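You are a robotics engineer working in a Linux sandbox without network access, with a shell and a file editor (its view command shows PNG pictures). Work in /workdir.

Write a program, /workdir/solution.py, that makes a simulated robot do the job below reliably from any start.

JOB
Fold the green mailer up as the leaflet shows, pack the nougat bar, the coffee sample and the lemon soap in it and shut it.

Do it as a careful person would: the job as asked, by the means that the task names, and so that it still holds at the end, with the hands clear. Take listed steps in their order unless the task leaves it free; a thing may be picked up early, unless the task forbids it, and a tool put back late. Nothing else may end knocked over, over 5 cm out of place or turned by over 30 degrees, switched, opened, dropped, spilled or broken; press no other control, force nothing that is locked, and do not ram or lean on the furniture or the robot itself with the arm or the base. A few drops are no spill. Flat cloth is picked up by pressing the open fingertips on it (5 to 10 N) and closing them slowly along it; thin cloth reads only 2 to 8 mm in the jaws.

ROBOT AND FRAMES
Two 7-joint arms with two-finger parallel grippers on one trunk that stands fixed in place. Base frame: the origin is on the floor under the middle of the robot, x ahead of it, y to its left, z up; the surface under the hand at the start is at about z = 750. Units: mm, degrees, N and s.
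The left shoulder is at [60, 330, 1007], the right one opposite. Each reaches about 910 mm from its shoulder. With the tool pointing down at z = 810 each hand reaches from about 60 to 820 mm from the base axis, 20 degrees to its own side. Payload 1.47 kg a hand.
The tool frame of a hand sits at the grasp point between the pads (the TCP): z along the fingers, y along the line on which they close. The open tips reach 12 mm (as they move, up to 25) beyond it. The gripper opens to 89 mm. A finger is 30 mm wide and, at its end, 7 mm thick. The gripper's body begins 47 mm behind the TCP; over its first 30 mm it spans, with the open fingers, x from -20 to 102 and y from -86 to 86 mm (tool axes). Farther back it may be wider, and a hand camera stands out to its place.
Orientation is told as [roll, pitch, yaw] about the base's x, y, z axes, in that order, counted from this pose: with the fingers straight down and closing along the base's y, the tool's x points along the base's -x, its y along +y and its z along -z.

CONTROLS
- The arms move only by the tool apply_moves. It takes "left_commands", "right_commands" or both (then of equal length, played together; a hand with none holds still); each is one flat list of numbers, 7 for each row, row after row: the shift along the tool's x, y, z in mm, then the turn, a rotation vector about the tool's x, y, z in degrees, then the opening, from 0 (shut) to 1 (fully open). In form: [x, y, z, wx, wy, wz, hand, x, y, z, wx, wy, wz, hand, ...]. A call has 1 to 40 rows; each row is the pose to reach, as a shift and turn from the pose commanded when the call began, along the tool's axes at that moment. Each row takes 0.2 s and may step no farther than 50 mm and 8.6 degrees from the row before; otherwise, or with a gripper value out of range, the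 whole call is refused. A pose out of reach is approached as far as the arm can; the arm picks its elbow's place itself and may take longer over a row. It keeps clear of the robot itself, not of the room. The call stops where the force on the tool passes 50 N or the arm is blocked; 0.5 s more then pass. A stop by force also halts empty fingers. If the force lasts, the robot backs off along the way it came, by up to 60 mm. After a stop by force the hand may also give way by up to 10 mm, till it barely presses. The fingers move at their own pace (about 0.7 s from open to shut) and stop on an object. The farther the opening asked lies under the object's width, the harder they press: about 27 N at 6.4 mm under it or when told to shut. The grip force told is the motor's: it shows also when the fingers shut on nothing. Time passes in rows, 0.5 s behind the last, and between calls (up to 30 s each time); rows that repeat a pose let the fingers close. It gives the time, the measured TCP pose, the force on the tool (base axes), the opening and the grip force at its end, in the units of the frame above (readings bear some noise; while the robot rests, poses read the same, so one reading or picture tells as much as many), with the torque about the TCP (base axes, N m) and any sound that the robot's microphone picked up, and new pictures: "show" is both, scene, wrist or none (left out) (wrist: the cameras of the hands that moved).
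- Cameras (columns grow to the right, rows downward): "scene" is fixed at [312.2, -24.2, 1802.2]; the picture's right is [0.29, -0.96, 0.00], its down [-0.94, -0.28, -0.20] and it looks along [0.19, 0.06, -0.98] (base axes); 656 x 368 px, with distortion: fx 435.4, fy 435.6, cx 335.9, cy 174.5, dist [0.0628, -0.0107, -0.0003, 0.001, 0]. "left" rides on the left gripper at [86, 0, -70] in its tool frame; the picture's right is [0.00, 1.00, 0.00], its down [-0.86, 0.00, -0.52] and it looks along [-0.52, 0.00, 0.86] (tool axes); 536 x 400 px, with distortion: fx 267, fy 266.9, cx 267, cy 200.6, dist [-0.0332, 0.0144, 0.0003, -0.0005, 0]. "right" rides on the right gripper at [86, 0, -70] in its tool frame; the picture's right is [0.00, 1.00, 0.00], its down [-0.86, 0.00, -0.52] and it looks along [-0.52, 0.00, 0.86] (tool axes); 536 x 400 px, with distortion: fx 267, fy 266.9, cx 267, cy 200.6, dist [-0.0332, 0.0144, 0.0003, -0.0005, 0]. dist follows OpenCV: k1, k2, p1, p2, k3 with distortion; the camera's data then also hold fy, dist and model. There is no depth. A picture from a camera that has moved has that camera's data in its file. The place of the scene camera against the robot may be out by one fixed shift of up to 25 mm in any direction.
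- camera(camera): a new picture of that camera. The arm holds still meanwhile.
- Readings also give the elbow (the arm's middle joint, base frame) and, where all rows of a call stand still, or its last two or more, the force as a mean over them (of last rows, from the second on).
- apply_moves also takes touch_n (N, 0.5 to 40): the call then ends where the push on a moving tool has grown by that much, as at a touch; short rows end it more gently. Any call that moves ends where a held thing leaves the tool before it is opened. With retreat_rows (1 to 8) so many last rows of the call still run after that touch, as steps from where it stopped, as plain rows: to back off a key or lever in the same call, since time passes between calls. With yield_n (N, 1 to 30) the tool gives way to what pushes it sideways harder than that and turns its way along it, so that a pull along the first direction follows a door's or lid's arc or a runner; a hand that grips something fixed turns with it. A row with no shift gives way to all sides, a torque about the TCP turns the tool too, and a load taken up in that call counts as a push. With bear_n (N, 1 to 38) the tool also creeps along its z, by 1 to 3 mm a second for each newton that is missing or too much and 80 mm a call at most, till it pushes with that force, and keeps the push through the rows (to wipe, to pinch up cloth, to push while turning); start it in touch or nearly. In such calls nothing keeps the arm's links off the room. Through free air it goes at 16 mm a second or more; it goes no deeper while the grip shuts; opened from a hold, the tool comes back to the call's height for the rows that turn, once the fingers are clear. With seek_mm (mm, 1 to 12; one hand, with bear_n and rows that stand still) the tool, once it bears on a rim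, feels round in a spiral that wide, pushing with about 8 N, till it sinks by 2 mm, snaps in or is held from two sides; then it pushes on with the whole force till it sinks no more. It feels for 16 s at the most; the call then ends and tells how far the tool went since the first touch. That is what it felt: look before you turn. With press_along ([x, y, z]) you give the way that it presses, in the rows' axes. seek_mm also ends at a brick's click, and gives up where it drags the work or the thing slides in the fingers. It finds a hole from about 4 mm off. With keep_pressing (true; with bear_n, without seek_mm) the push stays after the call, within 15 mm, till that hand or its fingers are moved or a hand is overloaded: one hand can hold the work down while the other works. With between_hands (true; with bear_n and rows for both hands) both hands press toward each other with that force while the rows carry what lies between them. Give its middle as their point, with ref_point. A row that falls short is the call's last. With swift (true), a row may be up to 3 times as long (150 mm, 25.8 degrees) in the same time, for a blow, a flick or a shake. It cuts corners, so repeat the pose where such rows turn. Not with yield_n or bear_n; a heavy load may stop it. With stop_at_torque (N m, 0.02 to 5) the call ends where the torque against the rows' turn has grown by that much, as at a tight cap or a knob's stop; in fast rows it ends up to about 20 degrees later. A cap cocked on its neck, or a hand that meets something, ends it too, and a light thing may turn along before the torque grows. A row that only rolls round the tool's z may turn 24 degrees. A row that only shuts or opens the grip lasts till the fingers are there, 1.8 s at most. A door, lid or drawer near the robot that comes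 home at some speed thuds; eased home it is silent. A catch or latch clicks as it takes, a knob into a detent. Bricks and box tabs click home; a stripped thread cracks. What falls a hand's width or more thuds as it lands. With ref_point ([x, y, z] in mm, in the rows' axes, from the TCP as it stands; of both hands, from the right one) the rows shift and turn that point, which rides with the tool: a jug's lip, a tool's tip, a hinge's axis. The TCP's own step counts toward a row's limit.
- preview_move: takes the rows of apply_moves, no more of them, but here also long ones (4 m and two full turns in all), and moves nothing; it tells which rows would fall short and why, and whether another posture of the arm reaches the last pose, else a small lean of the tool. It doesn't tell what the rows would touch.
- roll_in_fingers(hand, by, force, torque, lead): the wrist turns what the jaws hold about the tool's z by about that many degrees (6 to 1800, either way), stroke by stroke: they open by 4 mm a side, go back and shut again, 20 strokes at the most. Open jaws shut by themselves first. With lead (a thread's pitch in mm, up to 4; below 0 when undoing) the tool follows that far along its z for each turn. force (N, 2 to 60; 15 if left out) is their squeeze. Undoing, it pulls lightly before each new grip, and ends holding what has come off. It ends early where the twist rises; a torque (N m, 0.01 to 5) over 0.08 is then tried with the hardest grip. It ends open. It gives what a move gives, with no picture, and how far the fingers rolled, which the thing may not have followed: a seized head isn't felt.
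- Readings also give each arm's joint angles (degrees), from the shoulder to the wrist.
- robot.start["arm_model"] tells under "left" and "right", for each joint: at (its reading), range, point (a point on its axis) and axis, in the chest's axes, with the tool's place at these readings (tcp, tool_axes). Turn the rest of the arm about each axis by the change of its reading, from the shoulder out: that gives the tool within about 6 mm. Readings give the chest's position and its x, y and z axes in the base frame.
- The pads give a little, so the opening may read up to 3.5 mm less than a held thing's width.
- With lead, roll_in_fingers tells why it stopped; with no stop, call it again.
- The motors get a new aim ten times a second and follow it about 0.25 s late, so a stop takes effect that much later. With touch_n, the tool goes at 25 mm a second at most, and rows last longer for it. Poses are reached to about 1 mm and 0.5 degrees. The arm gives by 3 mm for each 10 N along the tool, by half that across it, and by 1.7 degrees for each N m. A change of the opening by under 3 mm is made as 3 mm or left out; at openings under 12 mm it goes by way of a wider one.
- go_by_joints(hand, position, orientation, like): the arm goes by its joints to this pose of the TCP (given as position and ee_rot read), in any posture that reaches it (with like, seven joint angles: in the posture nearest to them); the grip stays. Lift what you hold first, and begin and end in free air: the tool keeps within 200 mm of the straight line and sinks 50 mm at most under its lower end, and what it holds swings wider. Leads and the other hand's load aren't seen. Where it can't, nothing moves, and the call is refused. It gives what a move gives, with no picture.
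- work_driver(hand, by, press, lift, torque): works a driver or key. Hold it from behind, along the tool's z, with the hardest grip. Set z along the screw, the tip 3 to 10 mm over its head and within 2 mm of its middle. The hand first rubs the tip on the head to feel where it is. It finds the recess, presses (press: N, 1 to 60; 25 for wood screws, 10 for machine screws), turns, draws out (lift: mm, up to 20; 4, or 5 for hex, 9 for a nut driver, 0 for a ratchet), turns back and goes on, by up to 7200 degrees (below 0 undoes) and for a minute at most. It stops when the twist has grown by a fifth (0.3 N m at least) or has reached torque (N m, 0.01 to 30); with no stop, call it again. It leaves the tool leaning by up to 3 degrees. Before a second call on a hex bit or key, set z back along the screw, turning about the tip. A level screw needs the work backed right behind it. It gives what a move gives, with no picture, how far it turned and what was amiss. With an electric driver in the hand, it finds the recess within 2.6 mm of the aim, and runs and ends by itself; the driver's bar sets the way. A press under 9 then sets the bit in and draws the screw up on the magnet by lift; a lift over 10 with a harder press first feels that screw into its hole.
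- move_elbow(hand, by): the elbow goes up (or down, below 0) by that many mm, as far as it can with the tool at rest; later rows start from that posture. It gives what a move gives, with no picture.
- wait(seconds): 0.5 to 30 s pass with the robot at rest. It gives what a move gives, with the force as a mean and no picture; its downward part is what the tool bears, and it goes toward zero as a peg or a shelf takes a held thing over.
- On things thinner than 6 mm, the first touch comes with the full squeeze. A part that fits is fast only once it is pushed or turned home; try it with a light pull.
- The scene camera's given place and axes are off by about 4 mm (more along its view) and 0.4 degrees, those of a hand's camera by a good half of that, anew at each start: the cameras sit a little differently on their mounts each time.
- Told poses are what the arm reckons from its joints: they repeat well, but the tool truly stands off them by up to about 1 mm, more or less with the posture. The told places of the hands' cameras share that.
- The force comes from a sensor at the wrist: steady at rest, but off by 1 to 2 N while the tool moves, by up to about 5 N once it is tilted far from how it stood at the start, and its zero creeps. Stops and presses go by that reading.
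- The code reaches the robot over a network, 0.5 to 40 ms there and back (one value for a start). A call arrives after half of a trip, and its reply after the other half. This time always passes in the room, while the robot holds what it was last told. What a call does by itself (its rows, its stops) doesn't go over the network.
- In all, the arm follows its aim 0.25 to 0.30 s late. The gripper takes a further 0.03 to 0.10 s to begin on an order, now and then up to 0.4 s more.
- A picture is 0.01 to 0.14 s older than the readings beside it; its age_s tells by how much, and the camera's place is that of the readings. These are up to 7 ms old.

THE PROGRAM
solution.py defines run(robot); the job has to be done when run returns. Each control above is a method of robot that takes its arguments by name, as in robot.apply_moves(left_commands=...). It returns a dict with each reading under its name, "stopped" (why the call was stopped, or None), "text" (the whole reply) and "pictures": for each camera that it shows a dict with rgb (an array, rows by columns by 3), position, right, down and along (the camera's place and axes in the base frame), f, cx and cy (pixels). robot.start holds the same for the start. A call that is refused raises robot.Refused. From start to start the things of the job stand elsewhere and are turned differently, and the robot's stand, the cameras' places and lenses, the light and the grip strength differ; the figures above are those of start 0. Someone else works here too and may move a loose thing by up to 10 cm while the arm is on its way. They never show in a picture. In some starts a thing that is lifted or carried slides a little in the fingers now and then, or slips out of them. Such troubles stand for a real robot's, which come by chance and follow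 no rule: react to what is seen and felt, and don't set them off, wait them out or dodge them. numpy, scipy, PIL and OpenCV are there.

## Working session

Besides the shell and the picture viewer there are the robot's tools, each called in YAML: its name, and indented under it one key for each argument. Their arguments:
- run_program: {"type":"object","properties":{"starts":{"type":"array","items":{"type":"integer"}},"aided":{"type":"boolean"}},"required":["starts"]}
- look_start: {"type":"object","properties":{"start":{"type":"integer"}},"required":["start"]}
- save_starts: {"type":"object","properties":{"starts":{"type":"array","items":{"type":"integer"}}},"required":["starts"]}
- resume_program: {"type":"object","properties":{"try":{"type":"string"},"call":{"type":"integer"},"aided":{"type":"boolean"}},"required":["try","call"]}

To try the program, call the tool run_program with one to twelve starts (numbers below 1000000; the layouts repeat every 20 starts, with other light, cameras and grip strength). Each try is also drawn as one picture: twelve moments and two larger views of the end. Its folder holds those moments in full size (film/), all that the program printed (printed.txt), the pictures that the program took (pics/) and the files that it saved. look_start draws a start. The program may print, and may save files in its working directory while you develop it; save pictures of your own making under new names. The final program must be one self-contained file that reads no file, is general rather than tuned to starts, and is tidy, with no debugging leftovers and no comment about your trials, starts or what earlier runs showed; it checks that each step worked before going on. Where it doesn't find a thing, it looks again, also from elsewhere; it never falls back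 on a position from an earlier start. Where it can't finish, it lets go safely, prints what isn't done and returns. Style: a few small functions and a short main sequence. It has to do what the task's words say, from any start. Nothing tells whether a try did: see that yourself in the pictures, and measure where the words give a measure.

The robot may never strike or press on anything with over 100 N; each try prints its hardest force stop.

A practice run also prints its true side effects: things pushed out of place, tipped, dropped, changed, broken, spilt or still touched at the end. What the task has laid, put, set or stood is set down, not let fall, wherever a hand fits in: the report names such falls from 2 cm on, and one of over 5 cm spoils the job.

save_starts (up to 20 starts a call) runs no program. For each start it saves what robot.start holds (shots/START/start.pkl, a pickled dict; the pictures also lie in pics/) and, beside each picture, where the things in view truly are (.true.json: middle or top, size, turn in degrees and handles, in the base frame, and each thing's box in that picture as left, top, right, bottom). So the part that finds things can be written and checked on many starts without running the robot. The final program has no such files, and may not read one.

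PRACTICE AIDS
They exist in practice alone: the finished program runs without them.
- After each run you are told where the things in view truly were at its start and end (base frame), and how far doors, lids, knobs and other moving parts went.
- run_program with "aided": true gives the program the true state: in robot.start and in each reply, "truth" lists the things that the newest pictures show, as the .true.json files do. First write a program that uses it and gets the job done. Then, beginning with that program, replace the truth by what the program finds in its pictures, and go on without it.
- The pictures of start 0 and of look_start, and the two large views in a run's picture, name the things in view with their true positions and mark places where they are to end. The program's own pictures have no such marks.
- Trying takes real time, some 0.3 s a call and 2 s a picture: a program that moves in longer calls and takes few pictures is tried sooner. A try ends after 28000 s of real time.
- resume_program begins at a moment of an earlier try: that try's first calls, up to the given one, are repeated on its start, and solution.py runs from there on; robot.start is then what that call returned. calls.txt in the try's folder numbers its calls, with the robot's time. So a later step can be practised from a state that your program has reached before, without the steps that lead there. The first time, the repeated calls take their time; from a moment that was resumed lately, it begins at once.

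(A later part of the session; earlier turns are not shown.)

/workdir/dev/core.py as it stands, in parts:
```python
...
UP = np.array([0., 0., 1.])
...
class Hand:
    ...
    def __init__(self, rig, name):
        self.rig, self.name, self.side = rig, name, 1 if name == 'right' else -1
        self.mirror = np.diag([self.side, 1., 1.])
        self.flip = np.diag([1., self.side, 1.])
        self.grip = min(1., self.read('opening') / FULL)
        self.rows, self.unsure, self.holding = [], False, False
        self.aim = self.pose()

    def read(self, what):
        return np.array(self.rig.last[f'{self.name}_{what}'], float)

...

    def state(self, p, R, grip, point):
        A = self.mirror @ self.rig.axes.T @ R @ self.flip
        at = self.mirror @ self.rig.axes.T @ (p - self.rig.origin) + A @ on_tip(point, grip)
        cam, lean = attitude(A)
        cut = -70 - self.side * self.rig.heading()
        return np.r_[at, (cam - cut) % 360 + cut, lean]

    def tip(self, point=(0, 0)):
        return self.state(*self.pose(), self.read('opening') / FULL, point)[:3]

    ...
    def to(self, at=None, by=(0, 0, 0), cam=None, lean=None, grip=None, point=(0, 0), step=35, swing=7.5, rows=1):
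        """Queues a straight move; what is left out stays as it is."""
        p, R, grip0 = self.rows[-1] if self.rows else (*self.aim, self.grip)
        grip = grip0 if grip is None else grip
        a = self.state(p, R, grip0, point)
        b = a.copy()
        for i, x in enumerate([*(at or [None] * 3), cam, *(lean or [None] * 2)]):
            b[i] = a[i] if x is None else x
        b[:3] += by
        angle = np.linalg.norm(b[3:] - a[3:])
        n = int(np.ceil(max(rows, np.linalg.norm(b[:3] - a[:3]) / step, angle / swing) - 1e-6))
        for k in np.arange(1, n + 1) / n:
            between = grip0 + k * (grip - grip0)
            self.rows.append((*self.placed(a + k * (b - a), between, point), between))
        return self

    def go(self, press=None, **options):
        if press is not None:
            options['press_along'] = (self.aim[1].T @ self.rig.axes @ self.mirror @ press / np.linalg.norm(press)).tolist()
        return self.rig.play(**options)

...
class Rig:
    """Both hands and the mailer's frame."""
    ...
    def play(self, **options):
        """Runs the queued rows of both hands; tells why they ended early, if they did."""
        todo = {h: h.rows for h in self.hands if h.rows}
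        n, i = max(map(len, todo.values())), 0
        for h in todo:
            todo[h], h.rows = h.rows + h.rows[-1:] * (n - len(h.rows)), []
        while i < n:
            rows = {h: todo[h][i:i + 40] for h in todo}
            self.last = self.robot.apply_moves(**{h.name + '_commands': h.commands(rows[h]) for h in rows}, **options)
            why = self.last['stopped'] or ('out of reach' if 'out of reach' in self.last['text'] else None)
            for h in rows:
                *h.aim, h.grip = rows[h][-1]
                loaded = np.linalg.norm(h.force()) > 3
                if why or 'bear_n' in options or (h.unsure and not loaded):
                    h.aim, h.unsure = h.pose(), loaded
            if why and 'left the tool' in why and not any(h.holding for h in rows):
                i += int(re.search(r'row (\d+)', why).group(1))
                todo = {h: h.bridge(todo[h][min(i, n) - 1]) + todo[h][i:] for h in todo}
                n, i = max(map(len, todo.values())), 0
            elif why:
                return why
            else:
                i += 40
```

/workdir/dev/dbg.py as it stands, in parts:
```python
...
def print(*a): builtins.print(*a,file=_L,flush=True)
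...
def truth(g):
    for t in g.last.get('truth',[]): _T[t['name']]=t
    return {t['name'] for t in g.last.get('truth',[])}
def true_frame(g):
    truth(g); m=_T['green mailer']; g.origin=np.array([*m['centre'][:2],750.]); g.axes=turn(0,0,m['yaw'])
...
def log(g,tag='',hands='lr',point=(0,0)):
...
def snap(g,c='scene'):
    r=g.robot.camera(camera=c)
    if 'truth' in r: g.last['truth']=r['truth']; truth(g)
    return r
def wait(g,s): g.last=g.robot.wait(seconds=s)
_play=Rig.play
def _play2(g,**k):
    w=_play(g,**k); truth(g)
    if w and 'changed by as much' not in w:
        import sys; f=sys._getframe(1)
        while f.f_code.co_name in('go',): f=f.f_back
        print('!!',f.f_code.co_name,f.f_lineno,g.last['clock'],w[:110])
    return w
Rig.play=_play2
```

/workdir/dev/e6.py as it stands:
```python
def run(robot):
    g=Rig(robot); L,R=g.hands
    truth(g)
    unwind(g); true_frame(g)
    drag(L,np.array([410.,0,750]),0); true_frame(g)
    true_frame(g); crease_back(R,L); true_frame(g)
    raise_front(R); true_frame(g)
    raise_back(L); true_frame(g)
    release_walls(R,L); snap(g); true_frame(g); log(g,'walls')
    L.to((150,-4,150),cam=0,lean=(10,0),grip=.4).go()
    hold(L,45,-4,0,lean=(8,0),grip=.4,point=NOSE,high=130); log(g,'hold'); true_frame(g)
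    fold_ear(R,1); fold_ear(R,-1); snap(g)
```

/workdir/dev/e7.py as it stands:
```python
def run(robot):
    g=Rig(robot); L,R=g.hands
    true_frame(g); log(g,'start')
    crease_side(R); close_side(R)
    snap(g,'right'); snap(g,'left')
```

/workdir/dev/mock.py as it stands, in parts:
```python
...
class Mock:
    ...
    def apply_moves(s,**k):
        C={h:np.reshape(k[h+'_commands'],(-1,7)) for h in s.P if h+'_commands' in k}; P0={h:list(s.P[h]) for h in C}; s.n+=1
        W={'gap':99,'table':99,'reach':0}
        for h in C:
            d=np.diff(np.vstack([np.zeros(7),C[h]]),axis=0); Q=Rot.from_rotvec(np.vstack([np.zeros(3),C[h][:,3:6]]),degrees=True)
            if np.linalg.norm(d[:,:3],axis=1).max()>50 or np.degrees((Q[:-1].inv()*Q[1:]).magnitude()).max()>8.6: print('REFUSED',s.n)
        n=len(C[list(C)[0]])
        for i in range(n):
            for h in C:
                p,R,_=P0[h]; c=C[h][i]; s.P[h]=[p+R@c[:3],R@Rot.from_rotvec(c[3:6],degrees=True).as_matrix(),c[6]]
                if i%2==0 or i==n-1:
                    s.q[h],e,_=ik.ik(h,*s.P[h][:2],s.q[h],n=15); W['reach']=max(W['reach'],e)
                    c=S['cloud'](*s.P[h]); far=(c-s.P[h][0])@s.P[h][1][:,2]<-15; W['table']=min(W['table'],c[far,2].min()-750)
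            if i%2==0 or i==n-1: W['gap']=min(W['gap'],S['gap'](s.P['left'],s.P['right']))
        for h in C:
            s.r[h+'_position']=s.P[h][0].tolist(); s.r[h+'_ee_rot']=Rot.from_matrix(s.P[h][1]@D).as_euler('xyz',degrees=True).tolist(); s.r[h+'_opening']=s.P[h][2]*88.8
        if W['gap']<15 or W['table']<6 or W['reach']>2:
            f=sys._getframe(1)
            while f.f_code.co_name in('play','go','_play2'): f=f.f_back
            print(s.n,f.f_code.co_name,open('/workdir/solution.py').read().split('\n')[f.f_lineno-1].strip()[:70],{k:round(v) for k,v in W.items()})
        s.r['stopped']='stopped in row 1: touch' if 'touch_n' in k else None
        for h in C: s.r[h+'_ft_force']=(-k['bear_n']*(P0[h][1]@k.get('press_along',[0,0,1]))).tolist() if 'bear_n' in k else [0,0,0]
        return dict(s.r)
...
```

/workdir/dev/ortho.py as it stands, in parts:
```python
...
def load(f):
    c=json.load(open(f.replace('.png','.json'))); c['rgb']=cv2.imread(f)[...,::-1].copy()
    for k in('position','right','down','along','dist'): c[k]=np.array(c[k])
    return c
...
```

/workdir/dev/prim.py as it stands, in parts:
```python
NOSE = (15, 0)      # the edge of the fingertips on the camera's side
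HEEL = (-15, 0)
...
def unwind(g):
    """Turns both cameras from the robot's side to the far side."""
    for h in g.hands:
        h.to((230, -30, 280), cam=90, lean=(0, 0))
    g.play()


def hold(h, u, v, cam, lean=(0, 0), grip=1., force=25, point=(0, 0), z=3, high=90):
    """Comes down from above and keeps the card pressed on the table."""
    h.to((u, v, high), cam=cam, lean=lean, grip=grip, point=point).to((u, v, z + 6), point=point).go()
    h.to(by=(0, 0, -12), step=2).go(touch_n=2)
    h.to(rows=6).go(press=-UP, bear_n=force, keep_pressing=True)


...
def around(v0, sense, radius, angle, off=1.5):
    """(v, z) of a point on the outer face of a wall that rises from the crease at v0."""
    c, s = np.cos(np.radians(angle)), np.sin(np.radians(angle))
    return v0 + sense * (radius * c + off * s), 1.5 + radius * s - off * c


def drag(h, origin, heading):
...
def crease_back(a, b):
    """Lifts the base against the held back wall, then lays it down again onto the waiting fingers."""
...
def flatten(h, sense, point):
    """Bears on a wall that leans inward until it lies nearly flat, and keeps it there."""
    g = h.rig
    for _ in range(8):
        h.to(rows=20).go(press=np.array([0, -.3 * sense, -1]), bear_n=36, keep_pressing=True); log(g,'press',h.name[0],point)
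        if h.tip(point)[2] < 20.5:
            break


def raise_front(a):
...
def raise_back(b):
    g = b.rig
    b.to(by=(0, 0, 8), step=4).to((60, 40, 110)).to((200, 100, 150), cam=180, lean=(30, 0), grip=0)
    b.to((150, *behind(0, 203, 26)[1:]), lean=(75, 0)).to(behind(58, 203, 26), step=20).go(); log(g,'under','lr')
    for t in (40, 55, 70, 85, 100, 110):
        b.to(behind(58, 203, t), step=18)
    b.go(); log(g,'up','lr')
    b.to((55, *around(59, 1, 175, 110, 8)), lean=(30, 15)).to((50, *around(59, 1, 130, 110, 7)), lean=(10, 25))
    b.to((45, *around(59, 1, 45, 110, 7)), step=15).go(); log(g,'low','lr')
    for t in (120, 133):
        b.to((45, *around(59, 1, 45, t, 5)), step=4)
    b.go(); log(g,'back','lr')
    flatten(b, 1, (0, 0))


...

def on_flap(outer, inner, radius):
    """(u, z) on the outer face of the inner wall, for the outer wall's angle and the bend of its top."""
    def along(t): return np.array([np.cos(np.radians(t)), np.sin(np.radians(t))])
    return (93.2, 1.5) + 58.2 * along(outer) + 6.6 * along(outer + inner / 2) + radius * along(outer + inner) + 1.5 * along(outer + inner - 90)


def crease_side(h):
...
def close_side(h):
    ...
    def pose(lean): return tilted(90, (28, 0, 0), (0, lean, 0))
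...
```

run_program:
  starts: [19]
  aided: true

```text
start 19: the program ran to its end; ended at 124 s after 44 calls; force stops 2, the hardest at 50 N; side effects: sample box is still touched; picture: runs/029_start19/film.png
truly, at the start (base frame, mm): green mailer middle [435.0, 9.0, 751.0], turned -84.0 degrees; nougat bar middle [524.0, 352.0, 767.0], turned 99.0 degrees; green mailer inside top [439.0, 10.0, 753.0], turned -84.0 degrees; coffee sample middle [514.0, -423.0, 767.0], turned 5.0 degrees; lemon soap middle [499.0, -332.0, 767.0], turned 14.0 degrees; green mailer left outer wall middle [421.0, 131.0, 751.0], turned to -0.0 degrees (shut 90.0, open 0.0); green mailer left back ear middle [508.0, 134.0, 751.0], turned to 0.0 degrees (shut 90.0, open 0.0); green mailer left wall top middle [418.0, 163.0, 751.0], turned to 0.0 degrees (shut 90.0, open 0.0); green mailer left inner wall middle [414.0, 195.0, 751.0], turned to 0.0 degrees (shut 90.0, open 0.0); green mailer back wall middle [522.0, 19.0, 751.0], turned to -0.0 degrees (shut 90.0, open 0.0); green mailer left front ear middle [336.0, 115.0, 751.0], turned to -0.0 degrees (shut 90.0, open 0.0); green mailer front wall middle [348.0, 0.0, 751.0], turned to 0.0 degrees (shut 90.0, open 0.0); green mailer left lid wing middle [598.0, 131.0, 751.0], turned to 0.0 degrees (shut 90.0, open 0.0); green mailer lid middle [608.0, 28.0, 751.0], turned to -0.0 degrees (shut 90.0, open 0.0); green mailer right inner wall middle [455.0, -176.0, 751.0], turned to 0.0 degrees (shut 90.0, open 0.0); green mailer right outer wall middle [448.0, -112.0, 751.0], turned to -0.0 degrees (shut 90.0, open 0.0)
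truly, at the end (base frame, mm): green mailer middle [397.0, 17.0, 751.0], turned -99.0 degrees; nougat bar middle [524.0, 352.0, 767.0], turned 99.0 degrees; green mailer inside top [401.0, 16.0, 753.0], turned -99.0 degrees; green mailer back wall middle [482.0, 4.0, 763.0], turned to 23.3 degrees (shut 90.0, open 0.0); green mailer front wall middle [340.0, 25.0, 780.0], turned to 92.8 degrees (shut 90.0, open 0.0); green mailer right back ear middle [464.0, -110.0, 762.0], turned to -1.6 degrees (shut 90.0, open 0.0); green mailer left outer wall middle [416.0, 138.0, 752.0], turned to 0.2 degrees (shut 90.0, open 0.0); green mailer right inner wall middle [370.0, -168.0, 752.0], turned to -0.1 degrees (shut 90.0, open 0.0); green mailer left back ear middle [498.0, 119.0, 762.0], turned to 0.1 degrees (shut 90.0, open 0.0); green mailer right wall top middle [375.0, -136.0, 752.0], turned to -0.0 degrees (shut 90.0, open 0.0); green mailer right lid wing middle [547.0, -110.0, 797.0], turned to 0.1 degrees (shut 90.0, open 0.0); green mailer right outer wall middle [379.0, -104.0, 752.0], turned to 0.1 degrees (shut 90.0, open 0.0); green mailer left front ear middle [340.0, 136.0, 780.0], turned to -41.2 degrees (shut 90.0, open 0.0); green mailer left wall top middle [420.0, 170.0, 752.0], turned to -0.2 degrees (shut 90.0, open 0.0); green mailer lid middle [561.0, -8.0, 797.0], turned to -0.6 degrees (shut 90.0, open 0.0); green mailer left lid wing middle [577.0, 94.0, 797.0], turned to 0.3 degrees (shut 90.0, open 0.0)
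truly, parts that move: green mailer left outer wall turns from 90 (shut) to 0 (open) degrees: -0 at the start, -0 to 1.4 on the way, 0.2 at the end; green mailer left back ear turns from 90 (shut) to 0 (open) degrees: 0 at the start, 0 to 0.1 on the way, 0.1 at the end; green mailer left wall top turns from 90 (shut) to 0 (open) degrees: 0 at the start, -0.2 to 0 on the way, -0.2 at the end; green mailer left inner wall turns from 90 (shut) to 0 (open) degrees: 0 at the start, -0.2 to 0 on the way, -0.1 at the end; green mailer back wall turns from 90 (shut) to 0 (open) degrees: -0 at the start, -0 to 80.5 on the way, 23.3 at the end; green mailer left front ear turns from 90 (shut) to 0 (open) degrees: -0 at the start, -78.9 to -0 on the way, -41.2 at the end; green mailer front wall turns from 90 (shut) to 0 (open) degrees: 0 at the start, 0 to 161.9 on the way, 92.8 at the end; green mailer left lid wing turns from 90 (shut) to 0 (open) degrees: 0 at the start, 0 to 0.4 on the way, 0.3 at the end
```

```bash
cd /workdir && dev/L 230
```

```text
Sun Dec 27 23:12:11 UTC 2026
/workdir/runs/029_start19
hold    12s |l -0.7 0.6 2.8 F 2.8 -2.8 12.5 |r 236.5 -40.1 280.0 F 0.1 0.1 -0.1 |  
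drag    13s |l -6.6 -22.9 2.4 F 1.0 3.0 10.1 |r 236.5 -40.0 279.9 F -0.1 0.1 -0.2 |  BOX 4 -19 1 y-2 t0 
hold    20s |l -1.9 93.4 5.2 F 4.4 -5.2 19.9 |r 233.1 -11.6 280.2 F 0.1 0.1 0.1 |  BOX 2 2 2 y0 t0 
edge    27s |r 26.7 -115.1 -0.4 F 0.3 -3.2 0.9 |  BOX 2 2 2 y0 t0 
second  30s |r -22.9 -113.4 0.7 F 1.0 -4.7 0.6 | bw=4 BOX 2 3 5 y0 t4 
flat    35s |r 1.9 -101.8 22.0 F -1.2 -2.0 -0.9 | bw=9 fw=3 BOX 2 5 11 y0 t9 
tilt    41s |l -2.6 110.9 2.7 F 2.0 -0.6 19.5 |r 0.7 44.1 151.1 F -1.4 -1.9 -0.9 GAP24 | bw=80 fw=4 l=2 BOX 2 56 62 y0 t82 
down    44s |l -2.6 110.8 2.5 F 2.1 -0.7 19.0 |r 55.4 -100.0 23.4 F -0.9 -0.3 -0.1 | bw=33 BOX 2 14 35 y0 t34 
free    45s |l 0.2 91.6 58.2 F -0.1 0.5 -0.1 |r 55.0 -110.2 12.8 F -0.9 -0.5 -0.1 | bw=32 BOX 2 12 34 y0 t33 
rock    48s |l 39.2 28.5 16.3 F 0.0 0.0 0.2 |r 55.0 -110.2 12.7 F -1.1 -0.4 -0.2 | bw=32 BOX 1 3 13 y0 t11 
rock    50s |l 38.2 29.2 10.9 F 0.4 0.9 4.5 |r 55.6 -110.6 11.5 F -0.8 -0.7 -1.2 | bw=31 fw=4 BOX 0 4 11 y1 t9 STOP:row 6 (left hand): the force on the tool changed  
hold    52s |l 36.8 30.1 1.9 F 4.9 -7.8 30.3 |r 56.4 -111.0 10.8 F 0.6 -1.1 -4.3 | bw=31 fw=26 BOX 1 6 1 y2 t0 
front   59s |l 37.2 14.5 1.5 F 3.6 -1.2 28.2 |r 52.1 -31.7 35.2 F -0.7 -3.4 0.2 GAP22 | bw=31 fw=126 BOX 3 5 1 y1 t0 
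press   63s |r 50.2 -15.5 14.0 F 4.9 -9.2 36.5 GAP17 | bw=31 fw=162 lfe=-79 rfe=-79 BOX 3 5 1 y1 t0 
!! raise_back 333 64.7 stopped in row 5 (right hand): the force on the tool passed its limit at 50 N (the readings are from after the
under   65s |l 47.7 22.2 12.1 F -0.0 1.2 1.5 |r 45.8 -8.6 28.1 F -1.0 -2.6 7.2 GAP22 | bw=31 fw=160 lfe=-75 rfe=-75 BOX -2 2 1 y1 t0 STOP:row 5 (right hand): the force on the tool passed  
up      71s |l 57.7 0.1 192.9 F -0.4 0.5 0.2 |r 45.9 -8.7 28.5 F -1.0 -1.3 7.0 | bw=31 fw=159 lfe=-69 rfe=-69 BOX -2 2 1 y1 t0 
low     75s |l 45.4 48.0 42.5 F 0.1 0.4 0.2 |r 45.9 -8.7 28.6 F -0.7 -1.9 7.2 | bw=31 fw=159 lfe=-69 rfe=-69 BOX -2 2 1 y1 t0 
back    76s |l 45.3 29.2 34.3 F 0.1 0.0 -0.2 |r 45.9 -8.7 28.6 F -0.4 -1.9 7.3 | bw=31 fw=159 lfe=-69 rfe=-69 BOX -2 2 1 y1 t0 
press   81s |l 45.1 21.9 8.2 F 11.1 -5.6 38.8 | bw=27 fw=158 lfe=-70 rfe=-70 BOX -2 2 1 y1 t0 
let     85s |l 45.7 61.0 27.8 F 0.2 -0.4 0.2 |r 52.3 -68.8 57.7 F -0.9 -0.1 0.3 | bw=27 fw=94 lfe=-42 rfe=-41 BOX 2 8 2 y2 t0 
off     88s |l 210.2 20.3 149.2 F 0.4 -0.2 0.3 |r 139.2 -110.3 129.7 F -0.8 0.2 0.0 | bw=27? fw=94 lfe=-42 rfe=-41 BOX 2 8 1 y2 t0 
walls   88s |l 211.7 20.0 149.2 F 0.4 -0.2 0.3 |r 132.9 -122.8 129.7 F -0.8 0.2 0.0 | bw=27? fw=94 lfe=-42 rfe=-41 
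hold    96s |l 29.0 -3.2 4.3 F 6.6 -4.7 25.1 |r 132.9 -122.9 129.8 F -0.5 0.1 -0.2 | bw=27 fw=94 lfe=-42 rfe=-41 
at      100s |r 110.3 111.5 27.0 F 16.7 11.4 6.2 | bw=33 fw=94 lfe=-42 rfe=-41? 
!! fold_ear 363 105.2 stopped in row 24 (left hand): the force on the tool passed its limit at 50 N (the readings are from after the
ear     105s |r 127.3 39.8 33.0 F -1.7 -0.3 -0.4 | bw=33 fw=93 lfe=-41 rfe=-41? BOX -22 -36 1 y-18 t0 STOP:row 24 (left hand): the force on the tool passed  
off     110s |r 176.4 20.5 49.7 F -0.3 0.4 0.0 | bw=23 fw=93 lfe=-41 rbe=-2 rfe=-41? BOX -23 -36 1 y-19 t0 
at      113s |r 98.3 -100.0 21.9 F -0.1 0.7 -0.2 | bw=23 fw=93 lfe=-41 rbe=-2 rfe=-41 BOX -23 -37 1 y-19 t0 
ear     120s |r 55.8 -36.7 21.4 F -0.2 0.3 -0.4 | bw=23 fw=93 lfe=-41 rbe=-2 rfe=-41 BOX -23 -37 1 y-19 t0 
off     124s |r 176.7 -19.7 50.1 F -0.5 0.1 -0.1 | bw=23 fw=93 lfe=-41 rbe=-2 rfe=-41? BOX -23 -37 1 y-19 t0 
```

```bash
cd /workdir && python3 - <<'E'
s=open('dev/prim.py').read()
s=s.replace("""        h.to(rows=20).go(press=np.array([0, -.3 * sense, -1]), bear_n=36, keep_pressing=True); log(g,'press',h.name[0],point)
        if h.tip(point)[2] < 20.5:
            break
""","""        h.to(rows=6).go(press=np.array([0, -.3 * sense, -1]), bear_n=force); log(g,'press',h.name[0],point)
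        if h.tip(point)[2] < 20.5:
            break
    h.to(rows=4).go(press=-UP, bear_n=16, keep_pressing=True); log(g,'keep',h.name[0],point)
""").replace("    for _ in range(8):\n        h.to(rows=6)","    for force in (22, 26, 30, 33, 36, 36, 36, 36, 36, 36, 36, 36):\n        h.to(rows=6)")
open('dev/prim.py','w').write(s)
s=open('dev/dbg.py').read()
s=s.replace("        print('!!',f.f_code.co_name,f.f_lineno,g.last['clock'],w[:110])\n","        print('!!',f.f_code.co_name,f.f_lineno,g.last['clock'],w[:110]); log(g,'abort'); snap(g,'left'); snap(g,'right'); raise Abort\n")
s=s.replace("_play=Rig.play","class Abort(Exception): pass\ndef run(robot):\n    try: main(robot)\n    except Abort: pass\n_play=Rig.play")
open('dev/dbg.py','w').write(s)
E
sed -i 's/^def run(/def main(/' dev/e6.py dev/e7.py; grep -n "" runs/029_start19/calls.txt | sed -n 18,30p | cut -c1-160; dev/B prim e6
```

```text
18:18 40.6 s apply_moves
19:19 43.7 s apply_moves
20:20 45.1 s apply_moves
21:21 47.8 s apply_moves
22:22 49.7 s apply_moves
23:23 52.0 s apply_moves
24:24 58.8 s apply_moves
25:25 63.3 s apply_moves
26:26 64.7 s apply_moves
27:27 71.2 s apply_moves
28:28 74.6 s apply_moves
29:29 76.5 s apply_moves
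30:30 81.1 s apply_moves
```

run_program:
  starts: [19]
  aided: true

```text
start 19: the program ran to its end; ended at 141 s after 54 calls; force stops 0; side effects: sample box is still touched; picture: runs/030_start19/film.png
truly, at the start (base frame, mm): green mailer middle [435.0, 9.0, 751.0], turned -84.0 degrees; nougat bar middle [524.0, 352.0, 767.0], turned 99.0 degrees; green mailer inside top [439.0, 10.0, 753.0], turned -84.0 degrees; coffee sample middle [514.0, -423.0, 767.0], turned 5.0 degrees; lemon soap middle [499.0, -332.0, 767.0], turned 14.0 degrees; green mailer left outer wall middle [421.0, 131.0, 751.0], turned to -0.0 degrees (shut 90.0, open 0.0); green mailer left back ear middle [508.0, 134.0, 751.0], turned to 0.0 degrees (shut 90.0, open 0.0); green mailer left wall top middle [418.0, 163.0, 751.0], turned to 0.0 degrees (shut 90.0, open 0.0); green mailer left inner wall middle [414.0, 195.0, 751.0], turned to 0.0 degrees (shut 90.0, open 0.0); green mailer back wall middle [522.0, 19.0, 751.0], turned to -0.0 degrees (shut 90.0, open 0.0); green mailer left front ear middle [336.0, 115.0, 751.0], turned to -0.0 degrees (shut 90.0, open 0.0); green mailer front wall middle [348.0, 0.0, 751.0], turned to 0.0 degrees (shut 90.0, open 0.0); green mailer left lid wing middle [598.0, 131.0, 751.0], turned to 0.0 degrees (shut 90.0, open 0.0); green mailer lid middle [608.0, 28.0, 751.0], turned to -0.0 degrees (shut 90.0, open 0.0); green mailer right inner wall middle [455.0, -176.0, 751.0], turned to 0.0 degrees (shut 90.0, open 0.0); green mailer right outer wall middle [448.0, -112.0, 751.0], turned to -0.0 degrees (shut 90.0, open 0.0)
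truly, at the end (base frame, mm): green mailer middle [417.0, 2.0, 751.0], turned -66.0 degrees; nougat bar middle [524.0, 352.0, 767.0], turned 99.0 degrees; green mailer inside top [421.0, 4.0, 753.0], turned -66.0 degrees; green mailer front wall middle [359.0, -23.0, 780.0], turned to 82.1 degrees (shut 90.0, open 0.0); green mailer back wall middle [478.0, 29.0, 780.0], turned to 75.1 degrees (shut 90.0, open 0.0); green mailer right inner wall middle [492.0, -169.0, 752.0], turned to 0.0 degrees (shut 90.0, open 0.0); green mailer right wall top middle [479.0, -140.0, 752.0], turned to 0.2 degrees (shut 90.0, open 0.0); green mailer left outer wall middle [368.0, 114.0, 752.0], turned to 0.2 degrees (shut 90.0, open 0.0); green mailer right front ear middle [419.0, -94.0, 783.0], turned to 91.3 degrees (shut 90.0, open 0.0); green mailer right outer wall middle [466.0, -110.0, 752.0], turned to 0.2 degrees (shut 90.0, open 0.0); green mailer left front ear middle [299.0, 69.0, 776.0], turned to -43.6 degrees (shut 90.0, open 0.0); green mailer left back ear middle [437.0, 137.0, 777.0], turned to -13.4 degrees (shut 90.0, open 0.0); green mailer left wall top middle [355.0, 144.0, 752.0], turned to -0.1 degrees (shut 90.0, open 0.0); green mailer right back ear middle [493.0, -68.0, 785.0], turned to 79.4 degrees (shut 90.0, open 0.0); green mailer lid middle [517.0, 46.0, 853.0], turned to -23.1 degrees (shut 90.0, open 0.0); green mailer left lid wing middle [476.0, 141.0, 854.0], turned to 0.4 degrees (shut 90.0, open 0.0)
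truly, parts that move: green mailer left outer wall turns from 90 (shut) to 0 (open) degrees: -0 at the start, -0 to 1.4 on the way, 0.2 at the end; green mailer left back ear turns from 90 (shut) to 0 (open) degrees: 0 at the start, -31.5 to 0.3 on the way, -13.4 at the end; green mailer left wall top turns from 90 (shut) to 0 (open) degrees: 0 at the start, -0.1 to 0 on the way, -0.1 at the end; green mailer left inner wall turns from 90 (shut) to 0 (open) degrees: 0 at the start, 0 to 0 on the way, -0 at the end; green mailer back wall turns from 90 (shut) to 0 (open) degrees: -0 at the start, -0 to 149.4 on the way, 75.1 at the end; green mailer left front ear turns from 90 (shut) to 0 (open) degrees: -0 at the start, -75.5 to 0.3 on the way, -43.6 at the end; green mailer front wall turns from 90 (shut) to 0 (open) degrees: 0 at the start, 0 to 161.7 on the way, 82.1 at the end; green mailer left lid wing turns from 90 (shut) to 0 (open) degrees: 0 at the start, 0 to 0.4 on the way, 0.4 at the end
```

```bash
cd /workdir && dev/L 230 | tail -n +14
```

```text
hold    53s |l 35.9 29.3 1.9 F 3.5 -7.7 30.4 |r 56.1 -111.6 10.6 F 0.3 -1.0 -4.5 | bw=31 fw=25 BOX 1 7 1 y2 t0 
front   60s |l 37.4 12.2 1.8 F 2.7 -2.0 28.8 |r 52.0 -31.5 35.0 F -0.7 -3.6 0.7 GAP20 | bw=31 fw=128 BOX 1 4 1 y1 t0 
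press   62s |r 50.5 -24.2 24.7 F -0.1 -3.4 12.3 GAP20 | bw=31 fw=143 lfe=-17 rfe=-17 BOX 1 4 1 y1 t0 
press   64s |r 50.4 -20.3 19.9 F 1.6 -4.0 20.0 GAP18 | bw=31 fw=152 lfe=-43 rfe=-43 BOX 1 4 1 y1 t0 
keep    66s |r 50.5 -19.1 17.1 F -0.0 -0.3 12.1 GAP18 | bw=31 fw=156 lfe=-63 rfe=-63 BOX 1 4 1 y1 t0 
under   73s |l 58.1 249.9 73.4 F 0.8 -1.0 0.4 |r 49.8 -13.3 25.5 F 0.1 -0.1 15.6 | bw=31 fw=162 lfe=-75 rfe=-75 
up      78s |l 58.1 2.3 196.7 F -0.0 0.1 0.2 |r 49.7 -13.4 25.4 F 1.1 -0.6 15.9 | bw=105 fw=162 lfe=-75? l=8 rfe=-75 
low     82s |l 44.9 51.4 46.8 F 0.5 1.8 2.2 |r 49.7 -13.6 25.3 F 0.9 -0.9 15.9 | bw=108 fw=162 lfe=-75? rfe=-75 
back    83s |l 45.7 35.2 40.6 F 2.2 3.9 6.0 |r 49.0 -14.7 25.1 F 0.5 -2.7 16.0 | bw=123 fw=162 lfe=-75 l=-9 rfe=-75 BOX -1 -2 1 y1 t0 
press   85s |l 44.1 32.8 30.2 F 1.2 4.3 15.7 | bw=134 fw=162 lfe=-76 l=-25 rfe=-76 BOX -1 -3 1 y1 t0 
press   87s |l 43.5 32.3 26.1 F 2.5 4.4 24.4 | bw=139 fw=162 lbe=-5 lfe=-76 l=-32 rbe=-5 rfe=-76 BOX -1 -3 1 y1 t0 
press   89s |l 43.4 31.6 24.0 F 2.9 3.8 29.3 | bw=142 fw=162 lbe=-12 lfe=-76 l=-36 rbe=-12 rfe=-76 BOX -1 -3 1 y1 t0 
press   90s |l 43.3 31.1 22.5 F 3.6 2.9 32.1 | bw=145 fw=162 lbe=-19 lfe=-76 l=-40 rbe=-19 rfe=-76 BOX -1 -3 1 y1 t0 
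press   92s |l 43.1 30.2 21.0 F 5.7 2.4 36.1 | bw=148 fw=162 lbe=-26 lfe=-76 l=-44 rbe=-26 rfe=-76 BOX -1 -3 1 y1 t0 
press   94s |l 43.2 29.6 20.2 F 5.2 1.7 36.8 | bw=149 fw=162 lbe=-31 lfe=-76 l=-46 rbe=-31 rfe=-76 BOX -1 -3 1 y1 t0 
keep    95s |l 43.4 29.9 21.0 F -1.0 8.6 14.7 | bw=149 fw=162 lbe=-32 lfe=-76 l=-45 rbe=-32 rfe=-76 BOX -1 -3 1 y1 t0 
let     99s |l 46.8 57.9 36.3 F 0.2 0.2 0.2 |r 54.7 -73.1 47.3 F -0.7 -0.3 0.0 | bw=99 fw=97 lbe=-14 lfe=-43 l=-20 rbe=-32? rfe=-43 BOX 2 -13 2 y11 t0 
off     103s |l 209.5 20.0 149.3 F 0.4 -0.1 0.2 |r 139.3 -110.6 130.6 F -0.6 -0.0 0.0 | bw=99? fw=97 lbe=-14 lfe=-43? l=-20? rbe=-32? rfe=-43 BOX 2 -14 1 y11 t0 
walls   103s |l 201.1 74.2 149.3 F 0.4 -0.1 0.2 |r 116.5 -120.6 130.6 F -0.6 0.1 0.0 | bw=99? fw=97 lbe=-14 lfe=-43? l=-20? rbe=-32? rfe=-43 
hold    112s |l 29.2 -3.5 4.2 F 6.2 -4.6 24.4 |r 116.4 -120.9 130.7 F -0.5 0.1 -0.1 | bw=83 fw=96 lbe=-14 lfe=-43 l=-20 rbe=-32? rfe=-43 
at      116s |r 109.3 106.9 28.2 F 17.2 5.4 9.0 | bw=91 fw=96 lbe=-13 lfe=-43 l=-30 rbe=-13 rfe=-43? rlw=-3 BOX 0 0 1 y1 t0 
ear     123s |r 53.2 37.0 23.2 F -1.0 -0.5 0.2 GAP22 | bw=76 fw=95 lbe=-13 lfe=-43 l=-23 rbe=154 rfe=-43 BOX 0 0 1 y1 t0 
off     128s |r 173.7 20.1 50.3 F -0.5 0.4 -0.2 | bw=75 fw=95 lbe=-13 lfe=-43 l=-23? rbe=80 rfe=-43 BOX 0 0 1 y1 t0 
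at      130s |r 95.3 -99.6 22.0 F -0.5 0.4 -0.2 | bw=75 fw=95 lbe=-13 lfe=-43 l=-23? rbe=80 rfe=-43 BOX 0 0 1 y1 t0 
ear     138s |r 55.8 -32.5 24.0 F 3.8 6.3 1.3 | bw=75 fw=82 lbe=-13 lfe=-44 l=-23? rbe=79 rfe=172 BOX -2 8 1 y5 t0 
off     142s |r 173.8 -19.9 50.7 F -0.2 0.6 0.0 | bw=75 fw=82 lbe=-13 lfe=-44 l=-23? rbe=79 rfe=91 BOX -2 8 1 y5 t0 
```

View /workdir/runs/030_start19/film.png

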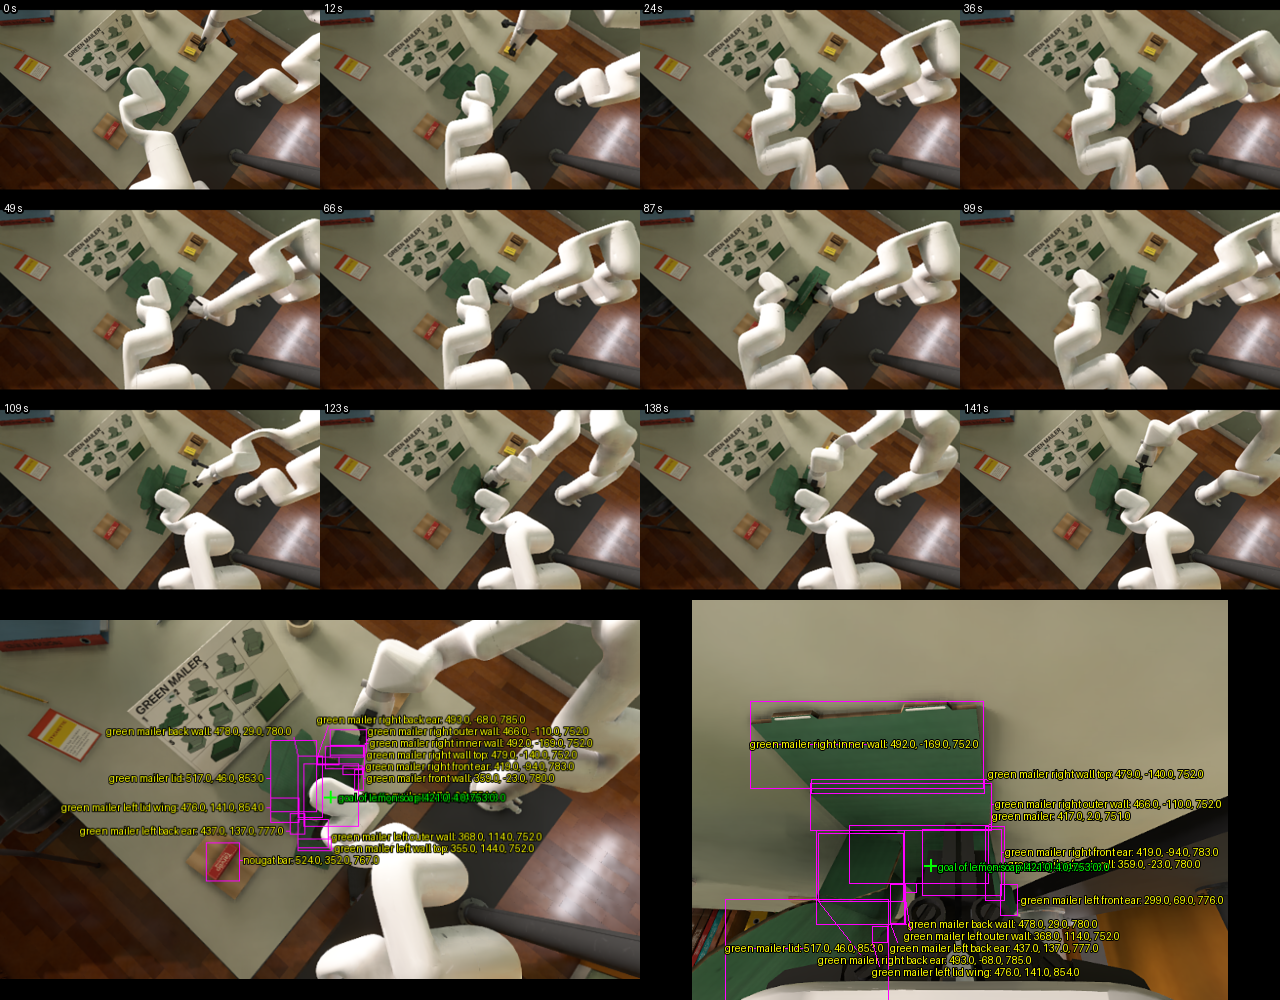

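```bash
cd /workdir && python3 - <<'E'
s=open('dev/prim.py').read()
i=s.index("    b.to((55, *around(59, 1, 175, 110, 8))"); j=s.index("def on_flap")
new='''    b.to((45, *around(59, 1, 175, 110, 8)), lean=(30, 15)).to((10, *around(59, 1, 130, 110, 7)), lean=(10, 25))
    b.to((-45, *around(59, 1, 52, 110, 7)), lean=(6, 30), step=15).go(); log(g,'low','lr')
    for t in (122, 135):
        b.to((-45, *around(59, 1, 52, t, 4)), step=4)
    b.go(); log(g,'back','lr')
    flatten(b, 1, (0, 0))


def release_walls(a, b):
    g = a.rig
    for t in (150, 135, 120, 105, 90):
        a.to((52, *around(-59, -1, 45, t, 1.5 + max(0, 30 * np.sin(np.radians(130 - t))))), point=HEEL, rows=3)
        b.to((-45, *around(59, 1, 50, t, 7)), rows=3)
    a.to(by=(0, -25, 10)).to((140, -110, 130), lean=(10, -20))
    b.to((-30, 125, 40), lean=(15, 30)).to((200, 135, 50), lean=(30, 15)).to((210, 20, 150), cam=90, lean=(10, 0))
    g.play(); log(g,'off')


def fold_ear(h, sense):
    g = h.rig
    way = [(133, 66, 32, 0), (130, 40, 30, 0), (108, 20, 26, 0), (80, 18, 22, .5), (62, 28, 18, 1), (54, 36 if sense > 0 else 30, 18, 1)]
    def at(u, v, lean, back): return dict(at=(u, sense * v, 22), lean=(lean, back * (-22 if sense > 0 else 8)))
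    h.to((200, sense * 118, 60), cam=0, lean=(32, 0), grip=0).to((133, sense * 118, 22)).go(); log(g,'at',h.name[0])
    for w in way:
        h.to(**at(*w), step=7)
    h.go(); log(g,'ear',h.name[0])
    for w in way[-2:1:-1]:
        h.to(**at(*w), step=10)
    h.to((175, sense * 20, 40)).go(); log(g,'off',h.name[0])


'''
s=s[:i]+new+s[j:]
s=s.replace("press=np.array([0, -.3 * sense, -1])","press=np.array([0, -.45 * sense, -1])")
open('dev/prim.py','w').write(s)
E
cat > dev/e6.py <<'E'
def main(robot):
    g=Rig(robot); L,R=g.hands
    truth(g); t0=robot.start['clock']
    if t0<1:
        unwind(g); true_frame(g)
        drag(L,np.array([410.,0,750]),0); true_frame(g)
        true_frame(g); crease_back(R,L); true_frame(g)
        raise_front(R)
    true_frame(g)
    raise_back(L); true_frame(g)
    release_walls(R,L); snap(g); true_frame(g); log(g,'walls')
    L.to((150,-4,150),cam=0,lean=(10,0),grip=.4).go()
    hold(L,45,-4,0,lean=(8,0),grip=.4,point=NOSE,high=130,force=30); log(g,'hold'); true_frame(g)
    fold_ear(R,1); fold_ear(R,-1); snap(g); true_frame(g)
    crease_side(R); close_side(R); snap(g,'left'); snap(g,'right')
E
dev/B prim e6 && python3 dev/mock.py 19; sed -n 24,29p runs/030_start19/calls.txt
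```

```text
start 19 calls 3
24 53.1 s apply_moves
25 60.1 s apply_moves
26 62.4 s apply_moves
27 64.2 s apply_moves
28 65.5 s apply_moves
29 67.1 s apply_moves
```

```bash
cd /workdir && sed -i "s/'stopped in row 1: touch'/'stopped in row 1: changed by as much'/" dev/mock.py && python3 dev/mock.py 19
```

```text
60 fold_ear h.go(); log(g,'ear',h.name[0]) {'gap': 25, 'table': 38, 'reach': 34}
61 fold_ear h.to((175, sense * 20, 40)).go(); log(g,'off',h.name[0]) {'gap': 29, 'table': 51, 'reach': 10}
start 19 calls 78
```

resume_program:
  try: "030_start19"
  call: 28
  aided: true

```text
start 19: the program ran to its end; ended at 130 s after 24 calls; force stops 1, the hardest at 50 N; side effects: sample box is still touched; sample box right front ear is still touched; picture: runs/031_start19/film.png
truly, at the start (base frame, mm): green mailer middle [435.0, 9.0, 751.0], turned -84.0 degrees; nougat bar middle [524.0, 352.0, 767.0], turned 99.0 degrees; green mailer inside top [439.0, 10.0, 753.0], turned -84.0 degrees; coffee sample middle [514.0, -423.0, 767.0], turned 5.0 degrees; lemon soap middle [499.0, -332.0, 767.0], turned 14.0 degrees; green mailer left outer wall middle [421.0, 131.0, 751.0], turned to -0.0 degrees (shut 90.0, open 0.0); green mailer left back ear middle [508.0, 134.0, 751.0], turned to 0.0 degrees (shut 90.0, open 0.0); green mailer left wall top middle [418.0, 163.0, 751.0], turned to 0.0 degrees (shut 90.0, open 0.0); green mailer left inner wall middle [414.0, 195.0, 751.0], turned to 0.0 degrees (shut 90.0, open 0.0); green mailer back wall middle [522.0, 19.0, 751.0], turned to -0.0 degrees (shut 90.0, open 0.0); green mailer left front ear middle [336.0, 115.0, 751.0], turned to -0.0 degrees (shut 90.0, open 0.0);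 green mailer front wall middle [348.0, 0.0, 751.0], turned to 0.0 degrees (shut 90.0, open 0.0); green mailer left lid wing middle [598.0, 131.0, 751.0], turned to 0.0 degrees (shut 90.0, open 0.0); green mailer lid middle [608.0, 28.0, 751.0], turned to -0.0 degrees (shut 90.0, open 0.0); green mailer right inner wall middle [455.0, -176.0, 751.0], turned to 0.0 degrees (shut 90.0, open 0.0); green mailer right outer wall middle [448.0, -112.0, 751.0], turned to -0.0 degrees (shut 90.0, open 0.0)
truly, at the end (base frame, mm): green mailer middle [424.0, 11.0, 751.0], turned -73.0 degrees; nougat bar middle [524.0, 352.0, 767.0], turned 99.0 degrees; green mailer inside top [428.0, 12.0, 753.0], turned -73.0 degrees; coffee sample middle [514.0, -423.0, 767.0], turned 5.0 degrees; lemon soap middle [499.0, -332.0, 767.0], turned 14.0 degrees; green mailer right front ear middle [408.0, -115.0, 779.0], turned to 16.3 degrees (shut 90.0, open 0.0); green mailer front wall middle [368.0, -7.0, 780.0], turned to 89.7 degrees (shut 90.0, open 0.0); green mailer back wall middle [485.0, 29.0, 780.0], turned to 81.5 degrees (shut 90.0, open 0.0); green mailer right wall top middle [470.0, -137.0, 752.0], turned to 0.6 degrees (shut 90.0, open 0.0); green mailer right outer wall middle [460.0, -107.0, 752.0], turned to 0.2 degrees (shut 90.0, open 0.0); green mailer right inner wall middle [479.0, -168.0, 752.0], turned to 0.5 degrees (shut 90.0, open 0.0); green mailer left outer wall middle [388.0, 128.0, 752.0], turned to 0.5 degrees (shut 90.0, open 0.0); green mailer left front ear middle [318.0, 92.0, 779.0], turned to -43.4 degrees (shut 90.0, open 0.0); green mailer right back ear middle [488.0, -69.0, 783.0], turned to 78.6 degrees (shut 90.0, open 0.0); green mailer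 left back ear middle [460.0, 141.0, 777.0], turned to -23.0 degrees (shut 90.0, open 0.0); green mailer left wall top middle [378.0, 159.0, 752.0], turned to -0.1 degrees (shut 90.0, open 0.0)
truly, parts that move: green mailer left outer wall turns from 90 (shut) to 0 (open) degrees: -0 at the start, -0 to 1.4 on the way, 0.5 at the end; green mailer left back ear turns from 90 (shut) to 0 (open) degrees: 0 at the start, -52.1 to 0.3 on the way, -23 at the end; green mailer left wall top turns from 90 (shut) to 0 (open) degrees: 0 at the start, -0.1 to 0 on the way, -0.1 at the end; green mailer left inner wall turns from 90 (shut) to 0 (open) degrees: 0 at the start, 0 to 0 on the way, -0 at the end; green mailer back wall turns from 90 (shut) to 0 (open) degrees: -0 at the start, -0 to 154.5 on the way, 81.5 at the end; green mailer left front ear turns from 90 (shut) to 0 (open) degrees: -0 at the start, -76 to 0.3 on the way, -43.4 at the end; green mailer front wall turns from 90 (shut) to 0 (open) degrees: 0 at the start, 0 to 161.9 on the way, 89.7 at the end; green mailer left lid wing turns from 90 (shut) to 0 (open) degrees: 0 at the start, 0 to 1.3 on the way, 1.3 at the end
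```

```bash
cd /workdir && dev/L 230
```

```text
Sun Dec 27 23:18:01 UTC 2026
/workdir/runs/031_start19
under   72s |l 59.4 245.2 56.2 F 0.4 -0.9 0.3 |r 49.7 -13.3 25.5 F 0.8 -0.2 15.4 | bw=31 fw=161 lfe=-74 rfe=-74 
up      76s |l 60.4 -1.6 181.6 F 0.1 -0.2 1.1 |r 49.7 -13.4 25.3 F 0.7 0.1 15.0 | bw=108 fw=162 lfe=-74? l=7 rfe=-75 
low     80s |l -41.5 44.0 37.6 F 1.5 2.5 4.1 |r 49.7 -13.7 25.3 F 0.6 -1.5 15.9 | bw=118 fw=162 lfe=-75 l=-3 rfe=-75 
back    82s |l -40.7 30.2 30.4 F 0.6 12.6 8.1 |r 49.1 -15.7 25.0 F 0.5 -4.7 15.9 | bw=136 fw=162 lfe=-76 l=-27 rfe=-76 tf=-2 BOX -1 -3 1 y0 t0 
press   84s |l -40.7 27.4 27.9 F 3.6 11.3 18.3 | bw=141 fw=162 lfe=-76 l=-34 rbe=-8 rfe=-76 tf=-2 BOX -1 -3 1 y0 t0 
press   86s |l -40.8 26.1 25.7 F 5.4 10.4 22.5 | bw=144 fw=162 lfe=-76 l=-39 rbe=-16 rfe=-76 tf=-2 BOX -1 -3 1 y0 t0 
press   88s |l -40.9 24.5 23.9 F 6.1 10.7 27.1 GAP25 | bw=148 fw=162 lfe=-76 l=-43 rbe=-24 rfe=-76 tf=-2 BOX -1 -3 1 y0 t0 
press   89s |l -40.8 23.6 22.4 F 7.5 9.6 30.9 GAP24 | bw=150 fw=162 lfe=-76 l=-47 rbe=-32 rfe=-76 tf=-2 BOX -1 -3 1 y0 t0 
press   91s |l -41.0 22.3 20.3 F 9.0 9.6 33.1 GAP23 | bw=154 fw=162 lfe=-76 l=-51 rbe=-45 rfe=-76 tf=-2 BOX -0 -3 1 y0 t0 
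keep    92s |l -41.0 22.1 20.1 F 2.0 13.6 15.4 GAP22 | bw=154 fw=162 lbe=-52 lfe=-76? l=-52 rbe=-52 rfe=-76 tf=-2 BOX -0 -3 1 y0 t0 
off     101s |l 209.6 11.1 140.1 F 0.2 0.1 0.3 |r 141.4 -112.1 120.5 F -0.4 0.1 0.0 | bw=154? fw=97 lbe=-24 lfe=-44 l=-52? rbe=-52? rfe=-44 tf=-2? BOX 3 -9 1 y3 t0 
walls   101s |l 211.1 31.7 140.1 F 0.2 0.1 0.3 |r 133.0 -109.8 120.5 F -0.4 0.2 0.0 | bw=154? fw=97 lbe=-24 lfe=-44 l=-52? rbe=-52? rfe=-44 tf=-2? 
hold    110s |l 29.5 -2.3 4.1 F 6.3 -7.1 30.5 |r 132.8 -110.1 120.7 F -0.6 0.3 0.1 | bw=86 fw=96 lbe=-24 lfe=-44 l=-24 rbe=-52? rfe=-44 tf=-2? 
at      114s |r 136.1 114.8 9.3 F -0.1 0.6 0.3 | bw=86 fw=96 lbe=-24 lfe=-44 l=-24? rbe=-24 rfe=-44? tf=-2? 
ear     120s |r 55.4 32.3 10.3 F -0.4 -0.2 -0.1 GAP24 | bw=79 fw=96 lbe=-24 lfe=-44 l=-24 rbe=154 rfe=-44 tf=-2? BOX 0 0 1 y-1 t0 
off     123s |r 176.2 16.3 28.7 F -0.4 0.2 -0.1 | bw=79 fw=96 lbe=-24 lfe=-44 l=-24? rbe=79 rfe=-44 tf=-2? BOX 0 0 1 y-1 t0 
at      125s |r 133.2 -121.8 12.6 F -0.6 -0.1 -0.1 | bw=79 fw=96 lbe=-24 lfe=-44 l=-24? rbe=79 rfe=-44 tf=-2? BOX 0 1 1 y-1 t0 
!! fold_ear 367 130.1 stopped in row 7 (left hand): the force on the tool passed its limit at 50 N (the readings are from after the 
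abort   130s |l 34.3 2.8 4.8 F 0.1 0.0 1.4 |r 129.8 -30.8 21.4 F -1.2 0.2 -0.1 | bw=82 fw=90 lbe=-23 lfe=-43 l=-24? rbe=79 rfe=17 tf=-2? BOX -11 12 2 y7 t0 STOP:row 7 (left hand): the force on the tool passed i 
```

```bash
cd /workdir && python3 - <<'E'
s=open('dev/core.py').read()
s=s.replace("""        self.rows, self.unsure, self.holding = [], False, False
        self.aim = self.pose()
""","""        self.rows, self.aim, self.unsure, self.holding = [], None, True, False
""")
s=s.replace("""    def state(self, p""","""    def find_aim(self):
        \"\"\"After a stop or a press, reckons the commanded pose: where the hand would stand without its load.\"\"\"
        p, R = self.pose()
        force = R.T @ self.read('ft_force')
        self.unsure = np.linalg.norm(force) > 3
        self.aim = p - self.unsure * R @ (force * [.15, .15, .3]), R

    def state(self, p""")
s=s.replace("""        p, R, grip0 = self.rows[-1]""","""        if self.unsure and not self.rows:
            self.find_aim()
        p, R, grip0 = self.rows[-1]""")
s=s.replace("""                loaded = np.linalg.norm(h.force()) > 3
                if why or 'bear_n' in options or (h.unsure and not loaded):
                    h.aim, h.unsure = h.pose(), loaded
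""","""                if why or 'bear_n' in options or h.unsure:
                    h.find_aim()
                    h.unsure |= 'keep_pressing' in options
""")
open('dev/core.py','w').write(s)
s=open('dev/prim.py').read()
s=s.replace("if h.tip(point)[2] < 20.5:","if h.tip(point)[2] < (18 if sense > 0 else 20):")
open('dev/prim.py','w').write(s)
E
dev/B prim e6 && python3 dev/mock.py 19
```

```text
60 fold_ear h.go(); log(g,'ear',h.name[0]) {'gap': 25, 'table': 38, 'reach': 34}
61 fold_ear h.to((175, sense * 20, 40)).go(); log(g,'off',h.name[0]) {'gap': 29, 'table': 51, 'reach': 11}
start 19 calls 78
```

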